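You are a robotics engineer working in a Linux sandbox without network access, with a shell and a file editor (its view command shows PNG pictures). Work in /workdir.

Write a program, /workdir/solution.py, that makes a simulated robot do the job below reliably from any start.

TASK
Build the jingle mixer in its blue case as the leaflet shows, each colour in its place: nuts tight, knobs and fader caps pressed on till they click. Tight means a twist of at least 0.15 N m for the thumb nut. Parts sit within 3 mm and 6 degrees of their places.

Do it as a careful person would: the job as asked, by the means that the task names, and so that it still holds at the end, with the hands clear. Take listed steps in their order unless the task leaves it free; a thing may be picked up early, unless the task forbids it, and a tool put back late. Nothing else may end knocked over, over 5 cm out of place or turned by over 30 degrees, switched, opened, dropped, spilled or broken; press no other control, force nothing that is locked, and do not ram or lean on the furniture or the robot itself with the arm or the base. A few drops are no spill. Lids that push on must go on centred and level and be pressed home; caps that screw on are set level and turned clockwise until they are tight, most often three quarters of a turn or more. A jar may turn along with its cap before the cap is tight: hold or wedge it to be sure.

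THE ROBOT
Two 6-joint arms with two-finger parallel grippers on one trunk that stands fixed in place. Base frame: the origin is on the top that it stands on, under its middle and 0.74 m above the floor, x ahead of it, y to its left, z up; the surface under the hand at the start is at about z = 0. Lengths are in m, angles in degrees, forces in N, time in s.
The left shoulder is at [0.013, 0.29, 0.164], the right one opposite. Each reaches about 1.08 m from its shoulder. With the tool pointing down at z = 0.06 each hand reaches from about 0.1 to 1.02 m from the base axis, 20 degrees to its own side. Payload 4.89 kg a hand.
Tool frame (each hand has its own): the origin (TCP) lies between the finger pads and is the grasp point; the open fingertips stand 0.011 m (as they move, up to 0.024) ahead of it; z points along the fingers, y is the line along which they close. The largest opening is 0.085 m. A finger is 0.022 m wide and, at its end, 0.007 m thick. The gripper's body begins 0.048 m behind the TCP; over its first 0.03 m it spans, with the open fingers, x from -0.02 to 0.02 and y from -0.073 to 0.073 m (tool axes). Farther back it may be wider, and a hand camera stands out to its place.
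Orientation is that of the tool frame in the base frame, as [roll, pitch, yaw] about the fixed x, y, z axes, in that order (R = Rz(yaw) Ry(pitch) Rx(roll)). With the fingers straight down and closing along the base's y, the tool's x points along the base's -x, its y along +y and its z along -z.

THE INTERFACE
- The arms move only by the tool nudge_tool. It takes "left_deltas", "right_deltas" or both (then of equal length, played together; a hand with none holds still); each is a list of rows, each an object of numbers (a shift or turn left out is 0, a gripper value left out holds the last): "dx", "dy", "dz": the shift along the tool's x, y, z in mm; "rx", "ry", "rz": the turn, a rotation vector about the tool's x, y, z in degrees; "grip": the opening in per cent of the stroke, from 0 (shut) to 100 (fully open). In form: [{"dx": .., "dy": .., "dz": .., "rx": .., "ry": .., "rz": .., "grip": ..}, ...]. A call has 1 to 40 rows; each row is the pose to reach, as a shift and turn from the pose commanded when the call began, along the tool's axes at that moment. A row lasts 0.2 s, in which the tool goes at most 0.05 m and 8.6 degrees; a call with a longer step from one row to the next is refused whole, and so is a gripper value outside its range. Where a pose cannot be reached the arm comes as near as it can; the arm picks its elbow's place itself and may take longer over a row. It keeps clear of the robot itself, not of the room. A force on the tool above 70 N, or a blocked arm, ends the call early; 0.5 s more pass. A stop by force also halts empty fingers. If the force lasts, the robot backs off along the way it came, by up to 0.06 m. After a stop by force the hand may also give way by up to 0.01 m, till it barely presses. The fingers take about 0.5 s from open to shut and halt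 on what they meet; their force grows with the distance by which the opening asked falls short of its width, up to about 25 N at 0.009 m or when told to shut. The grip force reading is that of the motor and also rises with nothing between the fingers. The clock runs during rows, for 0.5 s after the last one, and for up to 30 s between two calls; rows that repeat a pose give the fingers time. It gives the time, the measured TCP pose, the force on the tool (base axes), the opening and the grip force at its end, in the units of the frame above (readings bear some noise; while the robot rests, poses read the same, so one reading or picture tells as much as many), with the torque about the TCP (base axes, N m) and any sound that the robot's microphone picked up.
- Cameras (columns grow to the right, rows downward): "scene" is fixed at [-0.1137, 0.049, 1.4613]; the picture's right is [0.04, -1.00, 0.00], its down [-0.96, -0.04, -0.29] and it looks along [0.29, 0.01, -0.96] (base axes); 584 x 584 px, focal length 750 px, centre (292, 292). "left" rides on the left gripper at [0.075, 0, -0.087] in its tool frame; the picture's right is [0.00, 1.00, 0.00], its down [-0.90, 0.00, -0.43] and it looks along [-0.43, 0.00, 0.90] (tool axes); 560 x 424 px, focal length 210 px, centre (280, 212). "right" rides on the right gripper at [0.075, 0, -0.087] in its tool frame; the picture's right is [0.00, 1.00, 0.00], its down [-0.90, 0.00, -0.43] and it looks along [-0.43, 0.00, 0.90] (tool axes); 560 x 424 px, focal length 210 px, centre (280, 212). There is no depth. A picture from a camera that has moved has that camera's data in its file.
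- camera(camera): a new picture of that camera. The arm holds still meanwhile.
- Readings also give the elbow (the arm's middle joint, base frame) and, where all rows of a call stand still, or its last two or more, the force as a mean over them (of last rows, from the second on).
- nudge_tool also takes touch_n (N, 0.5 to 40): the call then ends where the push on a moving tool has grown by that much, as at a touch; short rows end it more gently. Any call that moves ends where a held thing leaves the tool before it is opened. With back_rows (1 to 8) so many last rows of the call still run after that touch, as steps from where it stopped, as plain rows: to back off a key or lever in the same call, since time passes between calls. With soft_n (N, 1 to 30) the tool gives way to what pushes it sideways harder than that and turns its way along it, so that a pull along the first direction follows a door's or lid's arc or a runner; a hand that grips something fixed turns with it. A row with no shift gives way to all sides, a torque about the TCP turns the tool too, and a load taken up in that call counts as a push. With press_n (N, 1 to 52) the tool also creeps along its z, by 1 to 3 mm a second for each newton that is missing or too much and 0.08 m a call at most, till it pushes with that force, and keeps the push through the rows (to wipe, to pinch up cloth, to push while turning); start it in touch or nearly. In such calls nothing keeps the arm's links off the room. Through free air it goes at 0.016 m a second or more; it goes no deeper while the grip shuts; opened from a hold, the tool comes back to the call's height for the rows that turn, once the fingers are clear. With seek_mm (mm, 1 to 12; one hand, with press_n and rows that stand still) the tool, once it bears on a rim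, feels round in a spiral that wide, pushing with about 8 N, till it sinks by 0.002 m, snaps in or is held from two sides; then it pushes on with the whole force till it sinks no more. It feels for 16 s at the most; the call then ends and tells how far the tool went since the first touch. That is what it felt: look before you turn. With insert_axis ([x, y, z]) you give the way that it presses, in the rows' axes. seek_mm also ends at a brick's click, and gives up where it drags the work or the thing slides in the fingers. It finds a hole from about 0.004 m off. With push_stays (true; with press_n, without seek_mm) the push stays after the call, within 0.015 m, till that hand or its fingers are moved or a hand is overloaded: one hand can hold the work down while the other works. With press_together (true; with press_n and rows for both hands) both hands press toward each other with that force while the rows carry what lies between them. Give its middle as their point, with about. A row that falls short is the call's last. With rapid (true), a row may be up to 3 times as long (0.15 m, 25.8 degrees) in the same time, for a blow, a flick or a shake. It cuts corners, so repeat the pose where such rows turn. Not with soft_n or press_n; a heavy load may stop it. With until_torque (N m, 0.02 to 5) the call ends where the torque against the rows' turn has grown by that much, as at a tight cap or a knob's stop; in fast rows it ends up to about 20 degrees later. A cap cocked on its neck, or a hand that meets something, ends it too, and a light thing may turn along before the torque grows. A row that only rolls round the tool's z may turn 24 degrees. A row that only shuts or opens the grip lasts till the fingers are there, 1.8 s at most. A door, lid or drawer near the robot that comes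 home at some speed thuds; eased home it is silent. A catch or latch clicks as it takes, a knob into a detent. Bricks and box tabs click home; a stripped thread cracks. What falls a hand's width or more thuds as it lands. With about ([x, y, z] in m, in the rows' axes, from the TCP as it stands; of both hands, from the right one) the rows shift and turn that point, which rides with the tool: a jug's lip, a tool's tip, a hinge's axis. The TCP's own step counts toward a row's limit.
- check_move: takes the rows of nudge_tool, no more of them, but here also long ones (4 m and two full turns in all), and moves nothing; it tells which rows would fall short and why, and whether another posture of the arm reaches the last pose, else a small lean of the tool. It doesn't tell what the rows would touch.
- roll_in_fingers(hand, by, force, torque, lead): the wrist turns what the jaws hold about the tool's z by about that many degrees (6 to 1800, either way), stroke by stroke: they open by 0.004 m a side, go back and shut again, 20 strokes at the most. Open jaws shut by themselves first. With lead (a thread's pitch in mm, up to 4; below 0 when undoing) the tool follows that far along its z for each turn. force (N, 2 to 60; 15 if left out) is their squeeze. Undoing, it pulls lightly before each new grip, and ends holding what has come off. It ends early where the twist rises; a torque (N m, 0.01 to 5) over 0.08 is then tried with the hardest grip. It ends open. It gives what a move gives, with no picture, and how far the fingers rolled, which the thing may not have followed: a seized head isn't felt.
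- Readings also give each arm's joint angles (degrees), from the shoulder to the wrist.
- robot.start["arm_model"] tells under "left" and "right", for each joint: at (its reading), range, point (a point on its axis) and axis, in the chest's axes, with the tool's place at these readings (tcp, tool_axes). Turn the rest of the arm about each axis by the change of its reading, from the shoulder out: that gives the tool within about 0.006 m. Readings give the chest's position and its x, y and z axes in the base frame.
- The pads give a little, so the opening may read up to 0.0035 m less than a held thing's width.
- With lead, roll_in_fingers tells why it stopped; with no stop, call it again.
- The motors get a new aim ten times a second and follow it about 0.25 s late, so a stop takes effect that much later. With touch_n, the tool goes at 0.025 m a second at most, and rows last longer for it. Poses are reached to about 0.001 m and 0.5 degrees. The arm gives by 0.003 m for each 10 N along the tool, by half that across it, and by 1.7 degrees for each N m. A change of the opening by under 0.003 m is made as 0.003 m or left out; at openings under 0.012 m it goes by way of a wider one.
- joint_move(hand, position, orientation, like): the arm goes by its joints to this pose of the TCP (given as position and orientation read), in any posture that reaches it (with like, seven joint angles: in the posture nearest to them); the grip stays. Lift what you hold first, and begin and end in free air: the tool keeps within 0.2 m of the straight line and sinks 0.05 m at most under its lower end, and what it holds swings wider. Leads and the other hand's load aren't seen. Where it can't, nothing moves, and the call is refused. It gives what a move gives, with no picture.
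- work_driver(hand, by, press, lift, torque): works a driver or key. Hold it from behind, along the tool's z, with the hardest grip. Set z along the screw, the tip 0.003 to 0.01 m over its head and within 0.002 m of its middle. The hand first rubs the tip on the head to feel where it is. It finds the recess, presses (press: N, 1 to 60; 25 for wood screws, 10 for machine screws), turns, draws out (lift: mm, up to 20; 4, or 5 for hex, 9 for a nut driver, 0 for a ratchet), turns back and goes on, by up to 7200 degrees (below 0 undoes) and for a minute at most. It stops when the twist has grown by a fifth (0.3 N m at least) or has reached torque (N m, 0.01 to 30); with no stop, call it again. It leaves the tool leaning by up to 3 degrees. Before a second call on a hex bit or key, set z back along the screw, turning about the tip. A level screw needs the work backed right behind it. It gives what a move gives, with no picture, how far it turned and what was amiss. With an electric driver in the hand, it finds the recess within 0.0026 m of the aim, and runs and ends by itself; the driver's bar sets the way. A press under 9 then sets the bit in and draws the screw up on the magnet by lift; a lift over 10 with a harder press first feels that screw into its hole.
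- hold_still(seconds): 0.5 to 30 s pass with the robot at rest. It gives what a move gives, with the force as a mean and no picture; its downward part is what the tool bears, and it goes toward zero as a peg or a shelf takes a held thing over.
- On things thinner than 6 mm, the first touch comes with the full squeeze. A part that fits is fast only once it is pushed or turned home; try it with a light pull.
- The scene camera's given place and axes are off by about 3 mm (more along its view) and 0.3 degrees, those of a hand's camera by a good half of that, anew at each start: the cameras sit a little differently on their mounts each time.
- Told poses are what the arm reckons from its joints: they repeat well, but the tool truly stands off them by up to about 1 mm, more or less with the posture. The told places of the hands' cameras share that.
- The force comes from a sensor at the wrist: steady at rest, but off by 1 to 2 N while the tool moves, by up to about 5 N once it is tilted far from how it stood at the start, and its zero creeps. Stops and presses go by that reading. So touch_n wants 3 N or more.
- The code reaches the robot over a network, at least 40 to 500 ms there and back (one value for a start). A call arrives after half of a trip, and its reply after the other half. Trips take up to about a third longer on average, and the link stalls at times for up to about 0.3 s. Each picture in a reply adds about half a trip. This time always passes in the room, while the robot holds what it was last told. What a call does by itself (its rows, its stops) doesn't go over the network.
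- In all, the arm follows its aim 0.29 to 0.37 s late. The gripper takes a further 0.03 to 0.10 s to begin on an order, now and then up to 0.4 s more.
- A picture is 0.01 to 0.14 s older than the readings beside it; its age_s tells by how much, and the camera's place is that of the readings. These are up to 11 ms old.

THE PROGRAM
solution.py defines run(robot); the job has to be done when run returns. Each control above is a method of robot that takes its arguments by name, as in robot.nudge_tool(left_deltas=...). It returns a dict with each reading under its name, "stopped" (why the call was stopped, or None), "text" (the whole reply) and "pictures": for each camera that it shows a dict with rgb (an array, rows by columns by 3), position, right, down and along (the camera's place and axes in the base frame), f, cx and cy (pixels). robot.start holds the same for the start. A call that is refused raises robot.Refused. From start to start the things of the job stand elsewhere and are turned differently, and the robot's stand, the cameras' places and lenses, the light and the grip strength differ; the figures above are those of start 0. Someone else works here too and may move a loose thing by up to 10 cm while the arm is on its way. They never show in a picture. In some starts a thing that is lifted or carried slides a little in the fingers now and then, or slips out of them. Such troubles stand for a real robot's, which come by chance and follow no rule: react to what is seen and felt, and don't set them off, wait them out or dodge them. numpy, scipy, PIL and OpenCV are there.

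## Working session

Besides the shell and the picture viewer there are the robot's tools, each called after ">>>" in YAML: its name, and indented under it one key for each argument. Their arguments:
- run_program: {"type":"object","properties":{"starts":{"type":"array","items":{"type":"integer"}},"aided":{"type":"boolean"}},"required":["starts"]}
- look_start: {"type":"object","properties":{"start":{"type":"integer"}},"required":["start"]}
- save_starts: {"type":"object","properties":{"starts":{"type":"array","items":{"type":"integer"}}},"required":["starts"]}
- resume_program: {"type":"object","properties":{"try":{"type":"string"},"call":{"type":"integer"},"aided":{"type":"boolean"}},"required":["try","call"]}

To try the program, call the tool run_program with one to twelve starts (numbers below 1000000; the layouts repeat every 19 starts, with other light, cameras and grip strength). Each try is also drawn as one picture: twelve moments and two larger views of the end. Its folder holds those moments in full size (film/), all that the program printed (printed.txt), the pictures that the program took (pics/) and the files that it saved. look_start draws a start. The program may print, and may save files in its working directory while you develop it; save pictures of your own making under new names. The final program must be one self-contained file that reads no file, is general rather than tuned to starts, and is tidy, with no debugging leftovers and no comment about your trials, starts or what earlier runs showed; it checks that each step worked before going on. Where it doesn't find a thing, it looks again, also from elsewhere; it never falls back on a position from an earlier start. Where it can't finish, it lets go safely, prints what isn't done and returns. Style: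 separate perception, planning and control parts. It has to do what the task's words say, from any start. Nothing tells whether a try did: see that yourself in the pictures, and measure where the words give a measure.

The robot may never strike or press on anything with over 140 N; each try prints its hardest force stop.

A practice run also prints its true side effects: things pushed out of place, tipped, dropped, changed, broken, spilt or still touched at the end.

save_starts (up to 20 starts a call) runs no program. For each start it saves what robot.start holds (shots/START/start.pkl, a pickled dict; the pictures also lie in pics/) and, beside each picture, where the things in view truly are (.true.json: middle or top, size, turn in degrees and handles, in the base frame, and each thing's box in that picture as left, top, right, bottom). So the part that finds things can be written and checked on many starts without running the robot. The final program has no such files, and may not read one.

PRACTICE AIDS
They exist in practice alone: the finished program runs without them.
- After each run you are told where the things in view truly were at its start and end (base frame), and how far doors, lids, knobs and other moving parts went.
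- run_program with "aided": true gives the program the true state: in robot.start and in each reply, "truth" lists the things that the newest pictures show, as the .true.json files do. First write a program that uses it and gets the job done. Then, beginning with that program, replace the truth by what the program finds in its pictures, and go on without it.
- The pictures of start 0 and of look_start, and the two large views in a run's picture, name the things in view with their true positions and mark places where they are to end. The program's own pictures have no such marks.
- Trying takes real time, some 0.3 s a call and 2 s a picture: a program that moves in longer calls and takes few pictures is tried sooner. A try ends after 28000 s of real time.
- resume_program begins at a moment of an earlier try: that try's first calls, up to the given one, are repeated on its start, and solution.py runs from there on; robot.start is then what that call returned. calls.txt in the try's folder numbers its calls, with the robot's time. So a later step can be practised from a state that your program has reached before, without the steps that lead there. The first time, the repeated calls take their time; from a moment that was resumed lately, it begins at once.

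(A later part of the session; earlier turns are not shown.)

```bash
cd /workdir && cat dev/p3b_plans.py dev/p2c_bench.py; cat dev/sm.sh dev/cx.sh dev/mk.sh
```

```text
def wall_blocks(frame, size, height, thickness):
    length, width = size
    return [Block(frame @ Pose.flat(0, (across - thickness) / 2 * side, 0), (along, thickness, height))
            for frame, along, across in ((frame, length, width), (frame @ Pose.flat(0, 0, 0, 90), width, length))
            for side in (-1, 1)]


def mixer_blocks(bench):
    def standing(spots, size, is_round=False):
        return [Block(bench.deck @ Pose.flat(*spot, 0), size, is_round) for spot in spots]

    blocks = wall_blocks(bench.deck, CASE_SIZE, RIM_Z, 4) + [part.block for part in bench.fitted()]
    blocks += standing(STUDS, (6, 6, STUD_Z), True) + standing(SHAFTS, (6, 6, SHAFT_Z), True)
    blocks += standing(LEVERS, (5, 9, LEVER_Z))
    if bench.top is PANEL:
        handles = standing([(-HANDLE_U, 0), (HANDLE_U, 0)], (*HANDLE_SIZE[:2], PANEL_Z + HANDLE_SIZE[2]))
        return blocks + handles + standing([(0, 0)], (*PANEL_SIZE, PANEL_Z))
    blocks += standing([(u, SLOT_V) for u in COLUMNS], (12, 52, BOARD_Z + 9)) + standing(SHAFTS, (16, 16, BOARD_Z + 10))
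    return blocks + standing([METER], (46, 20, BOARD_Z + 18)) + standing([(0, 0)], (*BOARD_SIZE, BOARD_Z))


class Obstacles:
    """All that the hands must keep clear of, but for one part. The wall may begin right behind the leaflet's stand."""

    def __init__(self, bench, bases, but=None):
        blocks = [Block(Pose((0, 0, -100)), (4000, 4000, 100))]
        if bench.leaflet:
            blocks += [Block(Pose((bench.leaflet.p[0] + STAND_DEPTH + 500, 0, -1000)), (1000, 4000, 3000)),
                       Block(bench.leaflet @ Pose((0, LEAFLET_SIZE[1] / 2, -100)), (*np.add(LEAFLET_SIZE, 14), 105))]
        blocks += [Block(Pose((0, 0, 0)), size, True) for size in ((96, 96, 45), (72, 72, 900))]
        blocks += [Block(Pose((*base, 0)), (170, 170, 240), True) for base in bases]
        if bench.deck:
            blocks += mixer_blocks(bench) + [part.block for part in bench.loose if part is not but]
        if bench.tray:
            blocks += [Block(bench.tray, (*TRAY_SIZE, TRAY_FLOOR_Z))]
            blocks += wall_blocks(bench.tray, TRAY_SIZE, TRAY_RIM_Z, 4)
        self.middles = np.array([block.pose((0, 0, block.size[2] / 2)) for block in blocks])[:, None]
        self.axes = np.array([block.pose.R for block in blocks])
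        self.halves = np.array([block.size for block in blocks])[:, None] / 2
        self.radii = self.halves[..., 0] * [[block.is_round] for block in blocks]

    def clearance(self, points):
        return self.clearances(points).min()

    def clearances(self, points):
        """How far the points are from each of the blocks."""
        excess = abs((points - self.middles) @ self.axes) - self.halves
        flat = excess[..., :2] + self.radii[..., None]
        side = norm(np.maximum(flat, 0)) + np.minimum(flat.max(-1), 0) - self.radii
        return np.maximum(side, excess[..., 2]).min(1)

    def above(self, hand, z=CARRY_Z):
        """The hand lifted to this height: back along its fingers if there is room, else straight up."""
        rise = max(z - hand.p[2], 0)
        drawn_back = backed(hand, rise / abs(hand.R[2, 2]))
        return drawn_back if self.clearance(drawn_back(hand_points(45))) > 5 else hand.raised(rise)


def hand_points(opening, narrowest=None):
    """Points on the hand, in its own axes, with the fingers anywhere between the two openings."""
    inner = (opening if narrowest is None else narrowest) / 2
    fingers = [(x, side * y, TIP - height)
               for height, thickness in ((0, 7), (5, 9), (10, 12), (15, 14), (30, 20), (45, 32), (70, 45))
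               for y in np.linspace(inner, opening / 2 + thickness, 5 if height == 0 else 2)
               for x in (-11, -4, 4, 11) for side in (-1, 1)]
    camera = list(itertools.product((55, 100), (-25, 25), (-70, -120)))
    return np.vstack([fingers, camera, ring(48, -90), ring(48, -150), ring(60, -200), ring(60, -290)])


PINCH, SLANT_PINCH_Z = 7.0, 15.0
TIP_HEIGHT = {PAD: 10.0, NUT: 4.0, KNOB: 6.5, CAP: 4.5}
SPIN_HEIGHTS = PANEL_Z + TIP + np.linspace(TIP_HEIGHT[NUT], NUT.height - 5, 11)


@dataclass
class Grasp:
    """Where the hand takes a part, how the part then sits in it, and whether it can be fitted like that.

    If it can't, it is set down again, with the hand leaning by `rest_pitch`."""
    hand: Pose
    hold: Pose
    width: float
    leeway: float
    opening: float
    direct: bool
    rest_pitch: float
    merit: float


# From plain to awkward: the leans, sideways offsets, extra heights, skews and spare openings to try.
GRASP_STYLES = (((0,), (0,), (0,), (0,), (14, 7)),
                ((0,), (0, -3.5, 3.5, -7, 7), (0, 3), (0,), (14, 7)),
                ((-15, 15), (0, -5, 5), (1, 4), (0,), (14, 7)),
                ((-30, 30, -42, 42), (0,), (3, 6), (0, -25, 25), (14, 7)),
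                ((0, -8, 8), (0, -5, 5), (5.5, 7, 9), (0,), (10,)),
                ((-22, 22, -32, 32, -42, -52), (0, -6, 6, -11, 11), (3, 6, 9, 12), (0, -12, 12, -25, 25), (7,)))


def bite(side, pinch, pitch):
    """The area in which a finger bears on a side of this size, when it pinches at this point of it."""
    finger = (oblong(22, 30) + (0, 15 - PINCH)) @ turn_z(pitch)[:2, :2].T + pinch
    return cv2.intersectConvexConvex(np.float32(finger), np.float32(oblong(*side) + (0, side[1] / 2)))[0]


def sides(block):
    """The turns from which a block can be gripped, with its length along the fingers and its width between them."""
    for turn in range(0, 360, 15 if block.is_round else 90):
        yield turn, *(block.size[:2] if turn % 180 == 0 else block.size[1::-1])


def pinching(block, turn, pinch, pitch):
    yaw = block.pose.yaw + turn
    return backed(hand_pose(block.pose.p + turn_z(yaw) @ (pinch[0], 0, pinch[1]), yaw, pitch), TIP - PINCH)


def grasps_in_style(part, pitch, offset, rise, skew, play):
    """The grasps of one style all round a part. Fingers that come askew may turn it square as they shut."""
    kind, block = part.kind, part.block
    pinch = (offset, TIP_HEIGHT[kind] + rise + PINCH)
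    for turn, length, width in sides(block):
        area = bite((8 if block.is_round else length, block.size[2]), pinch, pitch)
        if area < 18 + 1.5 * abs(skew) or (skew and block.is_round):
            continue
        hand = pinching(block, turn + skew, pinch, pitch)
        hold = pinching(block, 0 if block.is_round else turn, pinch, pitch).inverse() @ part.pose
        direct = (part.upright and pitch == 0 and rise <= 3 and width == kind.size[0]
                  and abs(offset) <= (0 if kind is NUT else 4))
        spare = abs(skew) * (1 / 3 + abs(offset) / 30)
        merit = play / 7 + 2 * direct + min(area, 80) / 30 - abs(pitch) / 12 - spare / 8
        leeway = 3 + abs(skew) / 4 + 4 * part.toppled + 11 * part.stray
        yield Grasp(hand, hold, width, leeway, width + play + spare, direct, pitch, merit)


def righting_grasps(part):
    """Grasps from aslant after which the hand leans the other way, and so tips the part towards upright."""
    block = part.block
    for (turn, length, width), pitch in itertools.product(sides(block), (-57, -50, 33, 40)):
        lean = -np.sign(pitch)
        pinch = (lean * max(SLANT_PINCH_Z - length / 2, 0), max(SLANT_PINCH_Z, block.size[2] / 2))
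        hand = pinching(block, turn, pinch, pitch)
        hold = hand.inverse() @ part.pose @ Pose.flat(0, 0, 0, -turn * block.is_round)
        if replace(part, pose=hand_pose(hand.p, 0, pitch + 90 * lean) @ hold).toppled < part.toppled:
            yield Grasp(hand, hold, width, 7, width + 14, False, pitch + 90 * lean, width / 5)


@dataclass(eq=False)
class Plate:
    """The board or the panel: its height in the case, and where and how wide the fingers take it."""
    thing: Large
    z: float
    grips: list
    width: float
    fingertips_down: bool

    def lies_flat(self, pose):
        return pose([(*stud, 0) for stud in STUDS])[:, 2].max() < self.z + 1.8


BOARD_PLATE = Plate(BOARD, BOARD_Z, [backed(hand_pose((*SHAFTS[5], 11.5 - pitch / 7), yaw, pitch), TIP)
                                     for yaw in (90, 45, 135, -90) for pitch in (0, -12, -24)], 6, False)
PANEL_PLATE = Plate(PANEL, PANEL_Z, [hand_pose((u, v, TIP), yaw) for u in (HANDLE_U, -HANDLE_U)
                                     for v, yaw in ((18, 90), (-18, -90))], 10, True)
PLATE_OUTLINE = Edges.rectangle((0, 0), PANEL_SIZE, 0, LUMA, pitch=20).points
PLATE_CARRY_Z = 80.0


def plate_approach(hand):
    """The hand turns high up, and comes straight down to where it looks at the plate once more."""
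    return [backed(hand, 70).at_height(250), backed(hand, 70)]


class Planner:
    """Chooses grasps, routes and spots for one arm."""

    def __init__(self, bench, reach, bases):
        self.bench, self.reach, self.bases = bench, reach, bases

    def obstacles(self, but=None):
        return Obstacles(self.bench, self.bases, but)

    def routes(self, start, goal, opening):
        """Ways from above the start to above the goal, the shortest first."""
        obstacles, points = self.obstacles(), hand_points(opening, 0)
        ends = [obstacles.above(start), obstacles.above(goal)]
        axes = [ends[0].R, self.reach.between(*ends, [0.5], (0, 0, 0))[0].R, ends[1].R]
        hubs = [Pose((self.bench.deck.p[0] + x, y, CARRY_Z + 15), R)
                for x in (-60, 30, 100) for y in (-260, -150, -60) for R in axes]
        hubs.sort(key=lambda hub: sum(max(hub.distance(end), 5 * hub.angle(end)) for end in ends))
        at_start, at_goal = (obstacles.clearances(end(points)) - 3 for end in ends)
        room = np.minimum(at_start, at_goal.clip(0, 22))
        slack = min(15, *(self.reach.slack(end) - 3 for end in ends))
        for route in [ends] + [[ends[0], hub, ends[1]] for hub in hubs]:
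            if all(self.reach.slack(pose) > slack and (obstacles.clearances(pose(points)) > room).all()
                   for pose in self.reach.path(route, 30, 15)):
                yield route

    def viewpoints(self, part):
        """Free poses from which the camera looks down on a part."""
        obstacles = self.obstacles()
        poses = [hand_pose(part.middle + (x, 0, 65), yaw) for x in (0, -50, 50) for yaw in (0, 60, -60, 120, 180)]
        return [pose for pose in poses if self.reach.likely(pose) and obstacles.clearance(pose(hand_points(45))) > 5]

    def grasps(self, part):
        """Grasps of a loose part, the best first: from straight above if it can be, else leaning."""
        obstacles = self.obstacles(but=part)
        yield from self.best(righting_grasps(part), obstacles)
        for styles in GRASP_STYLES:
            yield from self.best((grasp for style in itertools.product(*styles)
                                  for grasp in grasps_in_style(part, *style)), obstacles)

    def best(self, grasps, obstacles):
        """Of the grasps that have room, the best few that differ from each other."""
        rated, chosen = [], []
        for grasp in grasps:
            hand = grasp.hand
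            room = self.reach.likely(hand) and obstacles.clearance(hand(hand_points(grasp.opening, grasp.width)))
            if room > 1.2:
                side_room = obstacles.clearance(hand(hand_points(grasp.opening + 8) * (1.3, 1, 1)))
                rated.append((min(room, 3) + min(side_room, 3) / 2 + grasp.merit
                              + min(self.reach.slack(hand), 30) / 12 - abs(hand_yaw(hand) - 20) / 90, grasp))
        for _, grasp in sorted(rated, key=lambda pair: -pair[0]):
            if len(chosen) < 8 and all(grasp.hand.angle(other.hand) > 10 for other in chosen):
                chosen.append(grasp)
        return chosen

    def turns(self, place, hold):
        """The turns in which a held part can go to its place, the best first."""
        obstacles = self.obstacles()
        points = hand_points(place.kind.size[0] + 6)[:, None] + oblong(5, 5) @ np.eye(2, 3)

        def merit(turn):
            hand = self.bench.seat(place, turn) @ hold.inverse()
            camera_aside = norm((hand((75, 0, 0)) - self.bench.deck.p)[:2])
            cramped = place.kind is NUT and self.reach.roll(hand) < -20
            return (min(obstacles.clearance(hand(points.reshape(-1, 3))), 2) - camera_aside / 50
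                    - abs(hand_yaw(hand) - 20) / 120 - 10 * cramped - 100 * (not self.reach.likely(hand)))

        return sorted(range(0, 360, int(place.kind.symmetry or 15)), key=merit, reverse=True)[:4]

    def rests(self, part, hand, pitch):
        """Hand poses that set a held part on a free spot, the best first. A toppled one needs room to be righted."""
        obstacles = self.obstacles()
        rated = []
        for x, y in itertools.product(range(160, 520, 20), range(-400, 0, 20)):
            z = self.bench.support((x, y, 0))
            if z in (0, TRAY_FLOOR_Z) and self.reach.slack(hand_pose((x, y, 30))) > 40:
                room = sum(obstacles.clearance(ring(radius, z + 5, 24) + (x, y, 0)) > 3 for radius in range(0, 56, 7))
                behind = max(x + 60 - self.bench.leaflet.p[0], 0)
                rated += [(room - norm(hand.p[:2] - (x, y)) / 300 - behind / 15, (x, y, z))] * bool(room > 4)
        for (_, point), turn in itertools.product(sorted(rated, reverse=True)[:30], (0, -45, 45, -90, 90, 180)):
            rest = hand_pose(point, hand_yaw(hand) + turn, pitch)
            rest = rest.shifted(point - part.placed(rest).block.pose.p)
            lying = part.placed(rest)
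            if (self.reach.likely(rest) and obstacles.clearance(rest.raised(4)(hand_points(40))) > 2
                    and (not lying.toppled or self.best(righting_grasps(lying), obstacles))):
                yield rest

    def lowest_spin(self, hand, opening):
        """The lowest height at which the hand can turn all the way round here, yet with a hold on a seated nut."""
        obstacles = self.obstacles()
        points = np.vstack([hand_pose(hand.p * (1, 1, 0), yaw)(hand_points(opening)) for yaw in range(0, 360, 15)])
        return next((z for z in SPIN_HEIGHTS if obstacles.clearance(points + z * UP) > 1.5), SPIN_HEIGHTS[-1])

    def plate_lift(self, pose):
        """The poses by which a plate is lifted: first out from under the arm's shoulder, then up."""
        outward = pose(PLATE_OUTLINE)[:, :2] - self.reach.base
        nearest = outward[norm(outward).argmin()]
        clear = pose.shifted((*unit(nearest) * max(100 - norm(nearest), 0), 9))
        return [pose.raised(4), clear, clear.at_height(PLATE_CARRY_Z)]

    def plate_grips(self, plate, pose, hand):
        """The grips by which the hand can take the plate to the case, the best first."""
        obstacles, start, rated = self.obstacles(), self.plate_lift(pose)[-1].levelled(), []
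        for grip in plate.grips:
            plan = self.reach.likely(pose @ grip) and self.plate_route(start, self.bench.deck, grip.inverse())
            if plan:
                way = self.reach.path([hand, *plate_approach(pose @ grip)], 30, 15)
                room = min(obstacles.clearance(stop(hand_points(30))) for stop in way)
                comfort = 3 * min(room, 10) + min(self.reach.slack(pose @ grip), 25) / 2 + grip.tilt / 2
                rated.append((plan[1] - comfort, grip))
        return [grip for _, grip in sorted(rated, key=lambda pair: pair[0])]

    def plate_route(self, start, goal, hold):
        """The poses by which a held plate comes from its start to beside its goal, and their cost; or None."""
        obstacles, points = self.obstacles(), np.vstack([hand_points(30, 0), hold(PLATE_OUTLINE)])
        spots = [(self.bench.deck.p[0] + x, y, start.p[2]) for y in (450, 550, 650) for x in (140, 200)]
        for skew, spot in itertools.product((0, 35), [None, *spots]):
            beside = Pose.flat(max(goal.p[0], 320), goal.p[1] + 290, start.p[2], goal.yaw + skew)
            stops = [Pose(spot, start.R), Pose(spot, beside.R)] if spot else []
            route = [pose @ hold.inverse() for pose in (start, *stops, beside, goal.at_height(start.p[2]))]
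            path = route[:1] + self.reach.path(route, 30, 10, hold.p)
            rolls = [self.reach.roll(pose) for pose in path]
            room = np.minimum(obstacles.clearances(route[0](points)) - 2, 12)
            if abs(np.diff(rolls)).max() < 90 and all(
                    self.reach.likely(pose) and (obstacles.clearances(pose(points)) > room).all() for pose in path):
                return [start, *stops, beside], len(path)
        return None


# ======================================================================================
# Perception: what is known of the bench
# ======================================================================================

SEAT_Z = {PAD: BOARD_Z, NUT: PANEL_Z + 0.2, KNOB: PANEL_Z + 1, CAP: PANEL_Z + 1}
ENTRY_Z = {PAD: BOARD_Z + 3.5, NUT: STUD_Z, KNOB: SHAFT_Z, CAP: LEVER_Z}


@dataclass(eq=False)
class Place:
    """Where a small part belongs. It is `begun` while a part may be on its stud, shaft or lever.

    Once it is filled, `offset` is how far from there the part was seen."""
    kind: Kind
    colour: str
    spot: tuple
    begun: bool = False
    filled: bool = False
    offset: tuple = (0.0, 0.0)
    attempts: int = 0


class Bench:
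    """The poses of the things, as the right hand's camera last saw them.

    `top` is the uppermost of case, board and panel so far, and `deck` its frame, set down on the table."""

    def __init__(self):
        self.top = CASE
        self.deck = self.tray = self.leaflet = None
        self.places, self.loose = [], []

    def support(self, point):
        """The height on which a part would stand there, or None where none can."""
        def over(frame, size):
            return frame is not None and (abs(frame.inverse()(point)[:2]) < np.divide(size, 2)).all()

        if over(self.leaflet.levelled() @ Pose.flat(0, 300, 0), (LEAFLET_SIZE[0], 600)):
            return None
        if over(self.deck, CASE_SIZE):
            return PANEL_Z if self.top is PANEL else BOARD_Z
        return TRAY_FLOOR_Z if over(self.tray, TRAY_SIZE) else 0.0

    def seat(self, place, turn=0.0):
        """A place's pose. The panel has play on the studs and shafts; the parts that are on them show how it lies."""
        guide = {NUT: NUT, KNOB: KNOB, CAP: KNOB}.get(place.kind)
        offsets = [other.offset for other in self.places if other.filled and other.kind is guide]
        spot = place.spot + np.sum([(0, 0), *offsets], 0) / (len(offsets) + 0.5)
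        return self.deck @ Pose.flat(*spot, SEAT_Z[place.kind], turn)

    def fitted(self):
        return [Part(place.kind, place.colour, self.seat(place)) for place in self.places if place.filled]

    def patches(self, view):
        """The mixer's own patches of colour: its fitted parts, the walls that face the camera, and the meter."""
        corners, eye = oblong(*CASE_SIZE), self.deck.inverse()(view.pose.p)[:2]
        walls = [self.deck([(*end, z) for end in (a, b) for z in (0, RIM_Z)])
                 for a, b in zip(corners, np.roll(corners, 1, 0)) if (eye - a) @ (a + b) > 0]
        meter = self.deck([(*corner, BOARD_Z + 17.3) for corner in oblong(44, 18) + METER])
        return ([part.patch for part in self.fitted()] + [("blue", wall) for wall in walls]
                + [(colour, meter) for colour in ("red", "yellow", "green")])

    def may_be_fast(self, view, part):
        """Whether a part that was seen may be a fitted one, or one that has got on its stud, shaft or lever."""
        if part.middle[2] > PANEL_Z and self.top is PANEL and not self.deck_in(view):
            return True
        return any(view.sight_gap(part.middle, self.seat(place)((0, 0, place.kind.height / 2))) < 8
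                   for place in self.places if place.filled or place.begun)

    def note_parts(self, view, reach=400.0):
        """Brings the list of loose parts up to date. Returns those that this view shows."""
        near = [part for part in self.loose if part.pose.distance(view.pose) < 0.7 * reach
                and view.shows(silhouette(view, part.kind, part.pose)).all()]
        seen = [part for part in spot_parts(view, self.support, self.patches(view), near)
                if part.pose.distance(view.pose) < reach and not self.may_be_fast(view, part)]
        self.loose = seen + [part for part in self.loose if (part not in near or has_colour(view, part))
                             and all(norm(part.middle - other.middle) > 14 for other in seen)]
        return seen

    def note_stray(self, views, kind, colour):
        """Adds a part that none of the views shows well enough by itself, if together they do."""
        known = [part.patch for part in self.loose if part.upright]
        blobs = [(view, hull) for view in views for colours, hull in colour_blobs(view, known + self.patches(view))
                 if colour in colours]
        part = stray_part(blobs, kind, colour, self.support)
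        if part:
            self.loose = [part] + [other for other in self.loose if norm(part.middle - other.middle) > 14]

    def forget(self, part):
        self.loose = [other for other in self.loose if other is not part]

    def stock(self, kind, colour):
        return [part for part in self.loose if (part.kind, part.colour) == (kind, colour)]

    def deck_in(self, view):
        """The deck as the view shows it, or None if it is not about where it was."""
        thing, z = {CASE: (CASE, 0), BOARD: (LAID_BOARD, BOARD_Z), PANEL: (PANEL, PANEL_Z)}[self.top]
        pose = thing.refine(view, self.deck.raised(z))
        return pose and pose.at_height(0)

    def note_deck(self, view):
        """Measures the deck anew. Tells whether it is still about where it was."""
        deck = self.deck_in(view)
        self.deck = deck or self.deck
        return deck is not None

    def part_at(self, view, place, height=0.0):
        """The place's part, if the view shows it this high over its seat; else None."""
        seat = self.seat(place).raised(height)
        part = fit_part(view, place.kind, place.colour, seat)
        return part if part.quality > 0.45 and part.pose.distance(seat) < 3 and part.pose.angle(seat) < 5 else None

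    def is_entered(self, view, place):
        """Whether the view shows the place's part on its stud, shaft or lever, be it home or not."""
        heights = np.linspace(0, ENTRY_Z[place.kind] - SEAT_Z[place.kind], 4)
        return any(self.part_at(view, place, height) for height in heights)

    def note_place(self, view, place):
        """Marks the place as filled if the view shows its part in it. Tells whether it does."""
        part = self.part_at(view, place)
        if part:
            place.filled, place.offset = True, self.deck.inverse()(part.pose.p)[:2] - place.spot
        return place.filled


#!/bin/sh
# sm.sh run pattern : summary lines
cd /workdir; d=$(ls -dt runs/${1:-*}*/ | head -1); grep -E "${2:-^  >|^##}" $d/log.txt | sed 's/array//g; s/.head pan, tilt: \[[^]]*\].,\?//; s/ \[\]//; s/ T \[[^]]*\]//; s/nudge//; s/lean \[[^]]*\] //; s/, .insert_axis.: \[[^]]*\]//; s/; the commanded pose is now the measured one//; s/ tilt 0.00//; s/  */ /g' | cut -c1-${3:-170}
#!/bin/sh
# cx.sh run pattern before after [width]
grep -E -B$3 -A$4 "$2" /workdir/runs/$1/log.txt | grep -v " check " | sed 's/array//g; s/.head pan, tilt: \[[^]]*\].,\?//; s/ \[\]//; s/ T \[[^]]*\]//; s/nudge//; s/, .insert_axis.: \[[^]]*\]//; s/; the commanded pose is now the measured one//; s/ tilt 0.00//; s/  */ /g' | cut -c1-${5:-190}
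#!/bin/sh
cd /workdir; cat dev/p[0-9]*.py dev/dbg.py "$@" > solution.py
```

```bash
cd /workdir && ls runs | tail -12 && sh dev/sm.sh 046_start167 "Setback|^##|DROP" 170 | head -80; cat dev/x_drop2.py
```

```text
045_start161
045_start162
045_start163
045_start164
045_start165
045_start166
046_start162
046_start164
046_start165
046_start166
046_start167
046_start168
## DROP orange pad 108 [('orange jingle pad', [197, -46, 23], 70)]
## Setback: there is no free spot for the pad.
## DROP purple pad 735 [('purple jingle pad', [148, 15, 39], 134)]
## Setback: the right arm was stopped: stopped in row 7 (right hand): the held thing left the tool.
## DROP ochre thumb nut 1041
## DROP blue knob 1206
## DROP yellow knob 1252 [('yellow knob', [256, -39, 10], 180)]
## Setback: the fingers met something beside the knob.
## Setback: the knob could not be gripped squarely.
## Setback: the knob could not be gripped squarely.
## DROP red fader cap 1593
## Setback: there is no free spot for the fader cap.
## Setback: there is no free spot for the fader cap.
## Setback: there is no free spot for the fader cap.
## Setback: there is no free spot for the fader cap.
## Setback: there is no free spot for the fader cap.
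## Setback: there is no free spot for the fader cap.
## Setback: the fingers met something beside the fader cap.
## Setback: the fader cap could not be gripped squarely.
## DROP yellow fader cap 3446
## The mixer is built.
_fit = Fitter.fit; _cnt = {}; _inj = [None]; _rng = [None]
def _tr(arm): return [(t['name'], [round(1000*c) for c in t['centre']], t['tilt']) for t in arm.rig.robot.truth if t['tilt'] > 4 and 'leaflet' not in t['name']]
def _dropping(f, place):
    arm = f.arm
    if _rng[0] is None: _rng[0] = np.random.default_rng(int(f.bench.deck.p.sum()*1000))
    rng = _rng[0]
    if place.attempts == 0:
        k = _cnt[place.kind] = _cnt.get(place.kind, 0) + 1
        _inj[0] = {(NUT, 1): 'mid', (NUT, 3): 'end', (KNOB, 1): 'half', (CAP, 1): 'half'}.get((place.kind, k)) if INJECT else None
        if (place.kind, k) in DROPS:
            f.fetch(place.kind, place.colour)
            s = f.bench.seat(place).p; a = arm.pose.p
            edge = f.bench.deck.p[1] - 135
            y = rng.uniform(edge, s[1]); x = s[0] + (a[0]-s[0])*(y-s[1])/(a[1]-s[1])
            f.travel(hand_pose((x, y-25, CARRY_Z), rng.uniform(-10, 100)))
            path = [arm.aim.shifted((0, d, 0)) for d in (10, 20, 30, 40, 50)]
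            arm.follow(path, arm.opening + 8); f.held = None; arm.rig.robot.hold_still(seconds=2)
            place.attempts += 1
            f.find_deck()
            print('DROP', place.colour, place.kind.name, _N[0], _tr(arm))
            f.take_stock()
    return _fit(f, place)
Fitter.fit = _dropping
_roll = Arm.roll; _k = [0]
def _rolling(arm, angle, step, *a, **k):
    r = _roll(arm, angle, step, *a, **k)
    if _inj[0] == 'mid':
        _k[0] += 1
        if _k[0] == 4: _inj[0] = None; raise Setback('i1')
    if _inj[0] == 'end' and k.get('until_torque') == 0.11 and r: _inj[0] = None; raise Setback('i2')
    return r
Arm.roll = _rolling
_po = Fitter.press_on
def _pressing(f, place):
    if _inj[0] == 'half': _inj[0] = None; f.release(8); raise Setback('i3')
    return _po(f, place)
Fitter.press_on = _pressing
INJECT = False
DROPS = {(PAD, 2), (PAD, 3), (NUT, 3), (KNOB, 5), (KNOB, 6), (CAP, 1), (CAP, 3)}

_pr = print
def print(*a, **k):
    if 'file' in k or a[0].startswith(('Stopped', 'The mixer')): _pr(*a, **k)
    else: log('##', *a)
_wrap(None, 'stray_part', lambda a, r: (a[2], a[1].name, r and r.middle))
```

```bash
cd /workdir && sh dev/cx.sh 046_start167 "no free spot for the pad" 25 12 200; echo ======; grep -n "no free spot for the fader" runs/046_start167/log.txt; cat dev/dbg.py
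```

```text
639 t1227/1019 r [ 240.2 -180.1 114.8] yaw 163.7 lean [-0.1 -0.2] F [-0.5, -0.6, 0.5] w 30.4 39.4 
640 t1229/1021 r [ 239.9 -180.1 68.2] yaw 179.7 lean [-0.2 0.2] F [-0.2, -0.3, 1.3] w 30.4 39.8 
641 t1232/1023 r {'touch_n': 4.5} [ 240.5 -179.8 48.1] yaw 179.7 lean [-0.2 0.2] F [0.2, -0.2, 2.7] w 30.4 39.9 ['stop 8 (right hand): TOUCH']
646 t1238/1029 r [339.1 -80.2 68.2] yaw 90.2 lean [ 0. -0.1] F [0.1, -1.0, 1.1] w 30.4 40.1 
647 t1240/1031 r {'touch_n': 4.5} [339.7 -80.7 48.2] yaw 90.2 lean [-0.1 -0.1] F [0.1, -0.7, 1.5] w 30.4 40.1 ['stop 8 (right hand): TOUCH']
649 t1244/1035 r [339.6 -80. 68. ] yaw 45.1 lean [ 0. -0.1] F [0.0, -0.9, 0.9] w 30.4 39.9 
650 t1246/1037 r {'touch_n': 4.5} [340.2 -79.3 48.2] yaw 45.1 lean [ 0.1 -0.1] F [0.2, -0.9, 2.5] w 30.4 39.4 ['stop 8 (right hand): TOUCH']
652 t1251/1042 r [339.6 -80.3 68.6] yaw 134.6 lean [-0. -0.] F [-0.7, -0.9, 0.9] w 30.4 39.4 
653 t1253/1044 r {'touch_n': 4.5} [339.9 -79.8 48.1] yaw 134.6 lean [-0.1 0.1] F [-0.6, -0.9, 2.6] w 30.4 39.6 ['stop 8 (right hand): TOUCH']
655 t1260/1049 r [339.9 -80.3 68.6] yaw 0.4 lean [ 0. -0.2] F [-0.5, -0.8, 0.8] w 30.4 40.0 
656 t1262/1051 r {'touch_n': 4.5} [339.6 -80.4 48.3] yaw 0.4 lean [ 0. -0.2] F [-0.3, -0.8, 2.2] w 30.4 39.8 ['stop 8 (right hand): TOUCH']
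658 t1268/1057 r [340.4 -80.5 114.6] yaw 163.5 lean [-0.1 0.3] F [-0.7, -1.1, 0.5] w 30.4 40.3 
659 t1270/1059 r [340.7 -80.4 68.6] yaw 179.6 lean [-0.1 0.2] F [-0.1, -0.9, 0.8] w 30.4 39.5 
660 t1272/1061 r {'touch_n': 4.5} [340.3 -80.2 48.2] yaw -179.9 lean [-0.1 0.2] F [-0.1, -0.3, 2.1] w 30.4 40.0 ['stop 8 (right hand): TOUCH']
## Setback: there is no free spot for the pad.
668 t1278/1070 r [160.2 -99.4 67.6] yaw -179.9 lean [ 0.2 -0.1] F [-0.5, -1.1, 1.1] w 30.4 40.4 
669 t1280/1072 r {'touch_n': 4.5} [160.5 -99.8 48.4] yaw 180.0 lean [ 0.2 -0.1] F [-0.1, -1.4, 1.4] w 30.4 39.8 ['stop 8 (right hand): TOUCH']
671 t1283/1075 r [ 160. -120.2 68.1] yaw -179.9 lean [ 0. -0.1] F [0.3, -0.5, 1.0] w 30.4 40.0 
672 t1285/1077 r {'touch_n': 4.5} [ 160.4 -120. 48.1] yaw -179.9 lean [ 0. -0.1] F [0.9, -0.4, 2.3] w 30.4 40.0 ['stop 8 (right hand): TOUCH']
674 t1290/1083 r [ 159.1 -120.7 68.7] yaw 90.4 lean [-0. 0.2] F [-0.5, -0.9, 1.0] w 30.4 39.7 
675 t1293/1085 r {'touch_n': 4.5} [ 159.9 -120.6 48.1] yaw 89.9 lean [0. 0.2] F [0.1, -1.2, 1.8] w 30.4 40.2 ['stop 8 (right hand): TOUCH']
======
2543:## Setback: there is no free spot for the fader cap.
2860:## Setback: there is no free spot for the fader cap.
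3002:## Setback: there is no free spot for the fader cap.
3056:## Setback: there is no free spot for the fader cap.
3227:## Setback: there is no free spot for the fader cap.
3479:## Setback: there is no free spot for the fader cap.

import pickle, time
np.set_printoptions(suppress=True, linewidth=200, precision=2)
_STD = ('t:', 'head pan', 'left_', 'right_', 'chest', 'left joints', 'right joints')
_N = [0]; _T0 = time.time()
_LOG = open('log.txt', 'w')
def log(*a): print(*a, file=_LOG, flush=True)
def ps(p): return f'{p.p.round(1)} yaw {p.yaw:.2f} tilt {p.tilt:.2f}'
def hs(p): return f'{p.p.round(1)} yaw {hand_yaw(p):.1f} lean {np.degrees(p.R[:2,2]).round(1)}'
class _Spy:
    def __init__(s, robot):
        s._r = robot; s.start = robot.start; s.Refused = robot.Refused; s.last = robot.start; s.truth = []
        if 'left_position' not in s.start: s.start = robot.hold_still(seconds=0.5); _N[0] += 1
        if 'arm_model' not in s.start:
            s.start = dict(s.start, arm_model={h: dict(point=[[.06, k*.42, 0]]+[[.5, k*(.42-.1336), 0]]*6, axis=[[0, 1, 0]]*7) for h, k in (('left', 1), ('right', -1))})
    def __getattr__(s, name):
        def f(**kw):
            _N[0] += 1
            r = getattr(s._r, name)(**kw)
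            if name == 'camera':
                c = kw['camera']; s.truth = r.get('truth', [])
                m = getattr(_RIG[0], c).mount if c != 'scene' else None
                pickle.dump(dict(r, read={k: v for k, v in s.last.items() if k not in ('pictures', 'truth')}, mount=m), open(f'v{_N[0]:03d}.pkl', 'wb'))
                log(_N[0], 'camera', c)
            elif name == 'check_move': log(_N[0], 'check', r['text'][:110])
            else:
                s.last = r
                h = kw.get('hand') or ('left' if 'left_deltas' in kw else 'right')
                P = Pose(1000*np.array(r[h+'_position']), Rotation.from_euler('xyz', r[h+'_orientation'], degrees=True).as_matrix())
                ex = [l.replace("the force on the tool changed by as much as was asked; the commanded pose now lies on the row's line, as far along as the tool got",'TOUCH').replace('stopped in row','stop') for l in r['text'].split('\n') if not l.startswith(_STD)]
                log(_N[0], f"t{r['t']:.0f}/{time.time()-_T0:.0f}", h[0], name[:5], {k: v for k, v in kw.items() if 'deltas' not in k and k != 'hand'} or '', hs(P), 'F', r[h+'_force'], 'T', r[h+'_wrist_torque'], 'w', round(1000*r[h+'_gripper_width'], 1), r[h+'_finger_force'], ex or '')
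            return r
        return f
_RIG = [None]
_init = Rig.__init__
def _new(s, robot): _RIG[0] = s; _init(s, _Spy(robot))
Rig.__init__ = _new
def truth(*names):
    T = [t for t in _RIG[0].robot.truth if any(n in t['name'] for n in names)]
    for t in T: log('   true', t['name'], t['centre'], t['yaw'], t['tilt'], t['foot_top_z'])
    return T
import builtins
def print(*a, **k):
    builtins.print(*a, **k)
    if 'file' not in k: log('##', *a)
def _wrap(cls, name, show):
    f = getattr(cls, name) if cls else globals()[name]
    def g(*a, **k):
        r = f(*a, **k)
        try: log('  >', name, show(a, r))
        except Exception as e: log('  > logerr', name, e)
        return r
    if cls: setattr(cls, name, g)
    else: globals()[name] = g
def _near(p):
    T = [t for t in _RIG[0].robot.truth if norm(1000*np.array(t['centre'][:2])-p[:2]) < 12]
    return [(t['name'], t['centre'][:2], t['yaw'], t['tilt'], t['foot_top_z']) for t in T]
_wrap(None, 'calibrate_mount', lambda a, r: r[0])
def _inhand(part):
    H = _RIG[0].right.pose
    return [((H.inverse()(1000*np.array(t['centre']))-part.middle).round(1), t['tilt']) for t in _RIG[0].robot.truth if norm(H.inverse()(1000*np.array(t['centre']))-part.middle) < 16]
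_wrap(None, 'held_shift', lambda a, r: (a[1].kind.name, a[1].pose.p, round(r, 1), _inhand(a[1])))
_wrap(Bench, 'note_deck', lambda a, r: (r, ps(a[0].deck)))
_wrap(Bench, 'note_parts', lambda a, r: (len(r), len(a[0].loose)))
_wrap(Bench, 'note_place', lambda a, r: (r, (lambda s: (lambda p: (p.pose.p-s.p, round(p.pose.angle(s), 1), round(p.quality, 2), _near(s.p)))(fit_part(a[1], a[2].kind, a[2].colour, s)))(a[0].seat(a[2]))))
_wrap(Fitter, 'approach', lambda a, r: (r[0].colour, r[0].kind.name, ps(r[0].pose), round(r[0].quality, 2), r[1].direct, _near(r[0].pose.p)))
_wrap(Fitter, 'offer', lambda a, r: (round(a[0].foot_height(), 1), ((a[0].arm.pose @ a[0].held.pose).p - a[0].bench.seat(a[1]).p)))
_wrap(PlateLayer, 'measure_hold', lambda a, r: (ps(r), _near(r.p)))
_wrap(Worker, 'search', lambda a, r: (a[1].name, ps(r)))
np.set_printoptions(legacy='1.25')
_wrap(Planner, 'lowest_spin', lambda a, r: (r, hs(a[1]), [(p.colour, p.kind.name, p.middle.round(0), p.toppled, round(p.quality, 2)) for p in a[0].bench.loose if norm((p.middle - a[1].p)[:2]) < 130]))
```

```bash
cd /workdir && awk '/DROP orange pad/{f=1} f{print; n++} n>60{exit}' runs/046_start167/log.txt | grep -v " check " | sed 's/array//g; s/ T \[[^]]*\]//; s/nudge//; s/  */ /g' | cut -c1-210
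```

```text
## DROP orange pad 108 [('orange jingle pad', [197, -46, 23], 70)]
110 t185/138 r [261. 108.8 150.1] yaw 0.3 lean [0.2 0.2] F [0.5, -1.0, 0.8] w 85.2 0.1 
111 camera right
 > note_deck (True, '[221. 108.8 0. ] yaw -89.80 tilt 0.00')
 > note_parts (4, 14)
113 t189/141 r [ 310.1 -160.9 200.8] yaw -0.2 lean [-0. -0.3] F [0.0, -0.1, 0.4] w 85.2 0.0 
114 camera right
 > note_parts (11, 14)
116 t192/145 r [ 191.1 -122.1 189.5] yaw 0.3 lean [-0. 0.4] F [0.6, -0.6, 1.0] w 85.2 0.1 
117 camera right
 > note_parts (11, 14)
119 t197/150 r [ 91.6 -91.2 189.5] yaw 90.0 lean [0.1 0.1] F [-0.4, 0.0, 0.5] w 85.2 0.0 
120 camera right
 > note_parts (9, 14)
122 t202/154 r [ 391.1 -291.2 201.5] yaw -0.1 lean [-0.2 -0.1] F [0.1, 0.0, 0.6] w 85.2 0.0 
123 camera right
 > note_parts (9, 14)
125 t207/158 r [ 0.8 -121.6 197.3] yaw 119.9 lean [ 0.5 -0.1] F [0.7, -0.3, 0.9] w 85.2 0.0 
126 camera right
 > note_parts (7, 15)
128 t212/163 r [ 251.8 -270.2 169. ] yaw 60.3 lean [-0.4 0.1] F [-0.1, 0.6, -0.1] w 85.2 0.0 
129 camera right
 > note_parts (11, 15)
134 t217/167 r [112. 49. 168.8] yaw 89.8 lean [0.2 0.1] F [0.6, -0.4, 0.4] w 85.2 0.1 
135 camera right
 > note_parts (5, 15)
137 t223/172 r [291. -61.2 150.6] yaw -39.8 lean [-0.1 -0.3] F [-0.6, 0.2, 0.2] w 85.2 0.1 
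138 camera right
 > note_parts (9, 15)
143 t230/179 r [ 240.4 -151. 141.1] yaw 89.8 lean [-0. 0.] F [0.4, -0.4, 0.6] w 85.2 0.1 
144 camera right
 > note_parts (13, 15)
146 t235/183 r [250.2 108.6 168.5] yaw 0.2 lean [-0.2 -0.3] F [-0.5, -0.3, 0.5] w 85.2 0.1 
147 camera right
 > note_parts (4, 15)
149 t240/187 r [111.2 219. 169.7] yaw 90.2 lean [0.4 0. ] F [0.1, -0.7, 0.5] w 85.2 0.1 
150 camera right
 > note_parts (0, 15)
155 t245/190 r [261.5 108.9 150.2] yaw 0.2 lean [ 0.2 -0.1] F [-0.6, 0.3, 0.3] w 85.2 0.0 
```

```bash
cd /workdir && awk '/DROP red fader/{f=1} f{print; n++} n>70{exit}' runs/046_start167/log.txt | grep -v " check " | sed 's/array//g; s/ T \[[^]]*\]//; s/nudge//; s/  */ /g' | cut -c1-210
```

```text
## DROP red fader cap 1593 []
1595 t2923/2550 r [259.2 106.6 149.8] yaw -0.3 lean [-0.1 0.2] F [0.3, -1.5, 0.3] w 85.2 0.1 
1596 camera right
 > note_deck (True, '[218.9 106.8 0. ] yaw -88.67 tilt 0.00')
 > note_parts (0, 2)
1598 t2927/2553 r [ 309. -163.2 200.1] yaw -0.2 lean [-0.1 0.2] F [0.4, -0.1, 0.2] w 85.2 0.0 
1599 camera right
 > note_parts (0, 2)
1601 t2930/2555 r [ 189.3 -123.8 190.1] yaw -0.2 lean [0. 0.2] F [0.5, -0.7, 0.2] w 85.2 0.0 
1602 camera right
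 > note_parts (3, 3)
1604 t2934/2558 r [127.1 -38.4 72.3] yaw 59.8 lean [-0.2 -0.2] F [0.6, -1.2, 0.3] w 45.2 0.1 
1605 camera right
 > note_parts (1, 3)
1607 t2940/2562 r [ 309.1 -163.2 200.1] yaw 0.1 lean [-0.2 0.1] F [0.3, -0.5, -0.3] w 85.2 0.2 
1608 camera right
 > note_parts (0, 2)
1610 t2943/2564 r [ 189. -123.5 190.1] yaw 0.2 lean [-0.1 0.1] F [0.6, -1.1, 0.5] w 85.2 0.1 
1611 camera right
 > note_parts (3, 3)
1613 t2947/2567 r [126.2 -38.4 72. ] yaw 60.0 lean [-0.2 0. ] F [0.6, -1.0, 0.6] w 45.2 0.0 
1614 camera right
 > note_parts (1, 3)
1616 t2953/2571 r [ 309.2 -163.8 200.4] yaw 0.1 lean [0.1 0. ] F [0.3, -1.0, 0.6] w 85.2 0.0 
1617 camera right
 > note_parts (0, 2)
1619 t2956/2573 r [ 188.6 -123.6 190.5] yaw 0.1 lean [0.1 0. ] F [0.9, -0.8, 0.2] w 85.2 0.2 
1620 camera right
 > note_parts (3, 3)
1622 t2960/2576 r [127. -38.1 71.8] yaw 59.9 lean [-0.1 -0.3] F [0.6, -0.6, 1.4] w 45.2 0.0 
1623 camera right
 > note_parts (1, 3)
1625 t2966/2580 r [ 309.3 -163.2 200.1] yaw -0.2 lean [ 0.1 -0.2] F [0.3, -0.6, 0.2] w 85.2 0.1 
1626 camera right
 > note_parts (0, 2)
1628 t2969/2582 r [ 189. -123.4 190. ] yaw -0.2 lean [ 0.2 -0.2] F [0.9, -1.2, 0.2] w 85.2 0.1 
1629 camera right
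 > note_parts (2, 2)
1631 t2973/2585 r [ 89.5 -93.6 189.9] yaw 90.2 lean [ 0.3 -0.2] F [0.5, -1.1, -0.1] w 85.2 0.0 
1632 camera right
 > note_parts (3, 3)
1634 t2978/2588 r [ 389.1 -293.5 200.2] yaw 0.0 lean [-0.1 -0.3] F [0.2, -1.3, -0.1] w 85.2 0.1 
1635 camera right
 > note_parts (0, 3)
1637 t2983/2591 r [ -1. -123.5 200.4] yaw 120.0 lean [0.1 0. ] F [0.6, -0.9, 0.7] w 85.2 0.0 
1638 camera right
 > note_parts (2, 3)
1640 t2987/2594 r [ 248.9 -272.8 170.2] yaw 60.0 lean [0. 0.2] F [-0.2, -0.4, 0.2] w 85.2 0.1 
1641 camera right
 > note_parts (2, 3)
1646 t2992/2597 r [108.6 46.3 169.9] yaw 89.9 lean [-0.1 0.1] F [0.7, -1.2, 0.7] w 85.2 0.1 
```

```bash
cd /workdir && f() { grep -v " check " | sed 's/array//g; s/ T \[[^]]*\]//; s/nudge//; s/  */ /g' | cut -c1-230; }; awk '/^155 /{f=1} f{print; n++} n>40{exit}' runs/046_start167/log.txt | f; echo ....; sed -n '2130,2543p' runs/046_start167/log.txt | grep -n -E "approach|stray|##" | f | tail; 
```

```text
155 t245/190 r [261.5 108.9 150.2] yaw 0.2 lean [ 0.2 -0.1] F [-0.6, 0.3, 0.3] w 85.2 0.0 
156 camera right
 > note_deck (True, '[220.9 108.9 0. ] yaw -89.75 tilt 0.00')
 > stray_part ('orange', 'pad', ([197.68, -43.97, 26. ]))
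158 t249/193 r [198.4 -44.1 90.7] yaw 0.2 lean [ 0.2 -0.1] F [-0.2, 0.4, 0.8] w 45.2 0.1 
159 camera right
 > note_parts (8, 16)
161 t254/197 r [197.8 -43.7 90.7] yaw 90.0 lean [0.2 0. ] F [-0.2, -0.2, 1.3] w 45.2 0.1 
 > approach ('orange', 'pad', '[197.7 -44. 15. ] yaw 0.00 tilt 0.00', 0.0, False, [('orange jingle pad', [0.197, -0.046], 90.0, 70, [0.002, 0.044])])
162 t255/198 r [197.7 -43.8 71. ] yaw 90.0 lean [0.2 0. ] F [-0.1, -0.1, 0.9] w 41.2 0.1 
163 t257/199 r {'touch_n': 4.5} [198. -44.1 48.1] yaw 90.0 lean [0.2 0. ] F [-0.3, 0.6, 0.5] w 41.2 0.1 
164 t258/200 r [198. -44.2 48.6] yaw 90.0 lean [0.2 0. ] F [-0.5, 0.1, 1.7] w 32.8 40.4 
166 t262/204 r [160.1 -80.7 68.8] yaw 90.0 lean [0.2 0. ] F [0.2, -0.6, 0.5] w 32.8 39.9 
167 t264/206 r {'touch_n': 4.5} [160.7 -79.9 50.4] yaw 90.0 lean [0.2 0. ] F [0.0, -0.4, 1.4] w 32.8 39.8 ['stop 8 (right hand): TOUCH']
169 t268/209 r [159.8 -80.9 68.1] yaw 45.2 lean [-0.1 -0.1] F [0.1, 0.1, 0.5] w 32.8 39.5 
170 t270/210 r {'touch_n': 4.5} [159.9 -80.3 50.1] yaw 45.2 lean [-0.1 -0. ] F [0.0, 0.5, 1.4] w 32.8 39.6 ['stop 8 (right hand): TOUCH']
172 t275/214 r [160. -80.4 68.5] yaw 134.6 lean [ 0.1 -0.1] F [0.1, 0.3, 0.4] w 32.8 40.0 
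173 t277/216 r {'touch_n': 4.5} [159.9 -80.2 50.2] yaw 134.6 lean [ 0.2 -0.1] F [0.5, 0.0, 1.6] w 32.8 39.5 ['stop 8 (right hand): TOUCH']
175 t283/221 r [159.4 -80.8 68.5] yaw 0.4 lean [-0. 0.1] F [-0.8, -0.3, 0.2] w 32.8 39.5 
176 t286/223 r {'touch_n': 4.5} [159.8 -80.3 50.1] yaw 0.4 lean [-0. 0.1] F [0.0, 0.3, 1.3] w 32.8 39.9 ['stop 8 (right hand): TOUCH']
178 t292/227 r [160.6 -79.8 114.7] yaw 163.5 lean [-0.1 -0.2] F [-0.3, -0.3, 0.6] w 32.8 39.6 
179 t294/229 r [160.9 -79.6 68.8] yaw 179.6 lean [-0. -0.2] F [-0.4, -0.5, 0.9] w 32.8 39.7 
180 t296/231 r {'touch_n': 4.5} [160. -80.1 50.1] yaw 179.6 lean [-0. -0.2] F [0.7, 0.2, 1.8] w 32.8 39.8 ['stop 8 (right hand): TOUCH']
185 t302/236 r [ 160.4 -100. 68.4] yaw 90.1 lean [-0.1 0.3] F [0.3, -0.6, 0.2] w 32.8 40.3 
186 t304/238 r {'touch_n': 4.5} [ 160.2 -100.2 50.2] yaw 90.1 lean [-0.1 0.3] F [-0.1, -0.3, 1.7] w 32.8 40.0 ['stop 8 (right hand): TOUCH']
188 t308/241 r [159.7 -99.6 68.7] yaw 45.0 lean [-0.1 0.1] F [-0.1, -0.1, 0.3] w 32.8 39.9 
189 t310/243 r {'touch_n': 4.5} [159.8 -99.6 50.4] yaw 45.0 lean [-0.1 0.1] F [0.1, 0.0, 1.9] w 32.8 39.5 ['stop 8 (right hand): TOUCH']
191 t315/246 r [ 160.6 -100. 68.4] yaw 134.8 lean [ 0.3 -0.1] F [-0.2, 0.3, 0.8] w 32.8 39.7 
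....
414:## Setback: there is no free spot for the fader cap.
```

```bash
cd /workdir && f() { grep -v " check " | sed 's/array//g; s/ T \[[^]]*\]//; s/nudge//; s/  */ /g' | cut -c1-230; }; awk '/DROP red fader/{f=1} f{print NR": "$0}' runs/046_start167/log.txt | grep -E "approach|stray|##" | f | head -40; sed -n '2530,2548p' runs/046_start167/log.txt | f
```

```text
1863: ## DROP red fader cap 1593 []
1962: > stray_part ('red', 'fader cap', ([173.87, -42.42, 20. ]))
1969: > approach ('red', 'fader cap', '[173.9 -42.4 12. ] yaw 0.00 tilt 0.00', 0.0, False, [])
2543: ## Setback: there is no free spot for the fader cap.
2860: ## Setback: there is no free spot for the fader cap.
3002: ## Setback: there is no free spot for the fader cap.
3056: ## Setback: there is no free spot for the fader cap.
3227: ## Setback: there is no free spot for the fader cap.
3479: ## Setback: there is no free spot for the fader cap.
3565: > approach ('red', 'fader cap', '[ 349.3 -349. 6.8] yaw 0.04 tilt 90.00', 0.86, False, [])
3568: ## Setback: the fingers met something beside the fader cap.
3586: > approach ('red', 'fader cap', '[ 349.4 -348.9 6.8] yaw 1.09 tilt 90.00', 0.97, False, [])
3607: > approach ('red', 'fader cap', '[ 299.7 -191.1 11. ] yaw 91.55 tilt 90.00', 1.0, False, [])
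3626: > approach ('red', 'fader cap', '[ 301.8 -187. 11. ] yaw -89.05 tilt 90.00', 1.0, False, [])
3643: > approach ('red', 'fader cap', '[ 301.6 -160.4 19.7] yaw -44.34 tilt 180.00', 1.0, False, [])
3661: > approach ('red', 'fader cap', '[ 300.7 -220.3 19.7] yaw -179.39 tilt 180.00', 1.0, False, [])
3676: > approach ('red', 'fader cap', '[ 306.8 -206.3 16. ] yaw -133.20 tilt 90.00', 1.0, False, [])
3685: ## Setback: the fader cap could not be gripped squarely.
3697: > approach ('red', 'fader cap', '[ 280.9 -180.1 4. ] yaw 47.56 tilt 0.00', 1.0, True, [])
3721: > approach ('blue', 'fader cap', '[ 37.4 -89.4 0. ] yaw 94.66 tilt 0.00', 1.0, False, [])
3735: > approach ('blue', 'fader cap', '[ 200.5 -119.4 4. ] yaw 95.14 tilt 0.00', 1.0, True, [])
3764: > approach ('yellow', 'fader cap', '[ 107. -185.8 0. ] yaw 91.18 tilt 0.00', 0.97, False, [])
3781: > approach ('yellow', 'fader cap', '[ 199.7 -159.9 4. ] yaw 91.23 tilt 0.00', 1.0, True, [])
3793: ## DROP yellow fader cap 3446 []
3805: > approach ('yellow', 'fader cap', '[165.3 40.2 43.8] yaw 0.29 tilt 90.00', 0.75, False, [])
3823: > approach ('yellow', 'fader cap', '[ 201.1 -124.1 4. ] yaw 0.73 tilt 0.00', 0.94, True, [])
3842: ## The mixer is built.
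2235 t4269/3655 r [ 260.1 -160.4 63.9] yaw 134.7 lean [0.1 0.3] F [-1.5, -0.7, 0.9] w 16.0 40.0 
2236 t4272/3657 r {'touch_n': 4.5} [ 260.4 -160.1 41.4] yaw 134.7 lean [0.2 0.4] F [-0.6, -0.3, 1.3] w 16.0 40.3 ['stop 9 (right hand): TOUCH']
2238 t4278/3664 r [ 259.4 -159.9 63.6] yaw 0.5 lean [-0.1 -0.1] F [-1.0, -0.4, 0.7] w 16.0 39.9 
2239 t4280/3666 r {'touch_n': 4.5} [ 259.8 -159.9 41.4] yaw 0.0 lean [-0.2 -0.1] F [-0.7, -0.9, 1.4] w 16.0 40.4 ['stop 9 (right hand): TOUCH']
2241 t4286/3671 r [ 260.3 -160.1 114.4] yaw 163.7 lean [0.1 0.2] F [-1.3, -0.9, 0.8] w 16.0 39.8 
2242 t4289/3674 r [ 260.1 -160.1 63.2] yaw -179.9 lean [0.1 0.1] F [-0.9, -0.3, 1.8] w 16.0 39.5 
2243 t4291/3677 r {'touch_n': 4.5} [ 260.2 -160.2 41.4] yaw -179.9 lean [0.1 0.1] F [-1.0, -0.5, 2.4] w 16.0 40.1 ['stop 9 (right hand): TOUCH']
## Setback: there is no free spot for the fader cap.
2251 t4296/3685 r [ 279.9 -160. 63.2] yaw -179.9 lean [0.1 0.2] F [-1.1, -0.7, 1.0] w 16.0 39.4 
```

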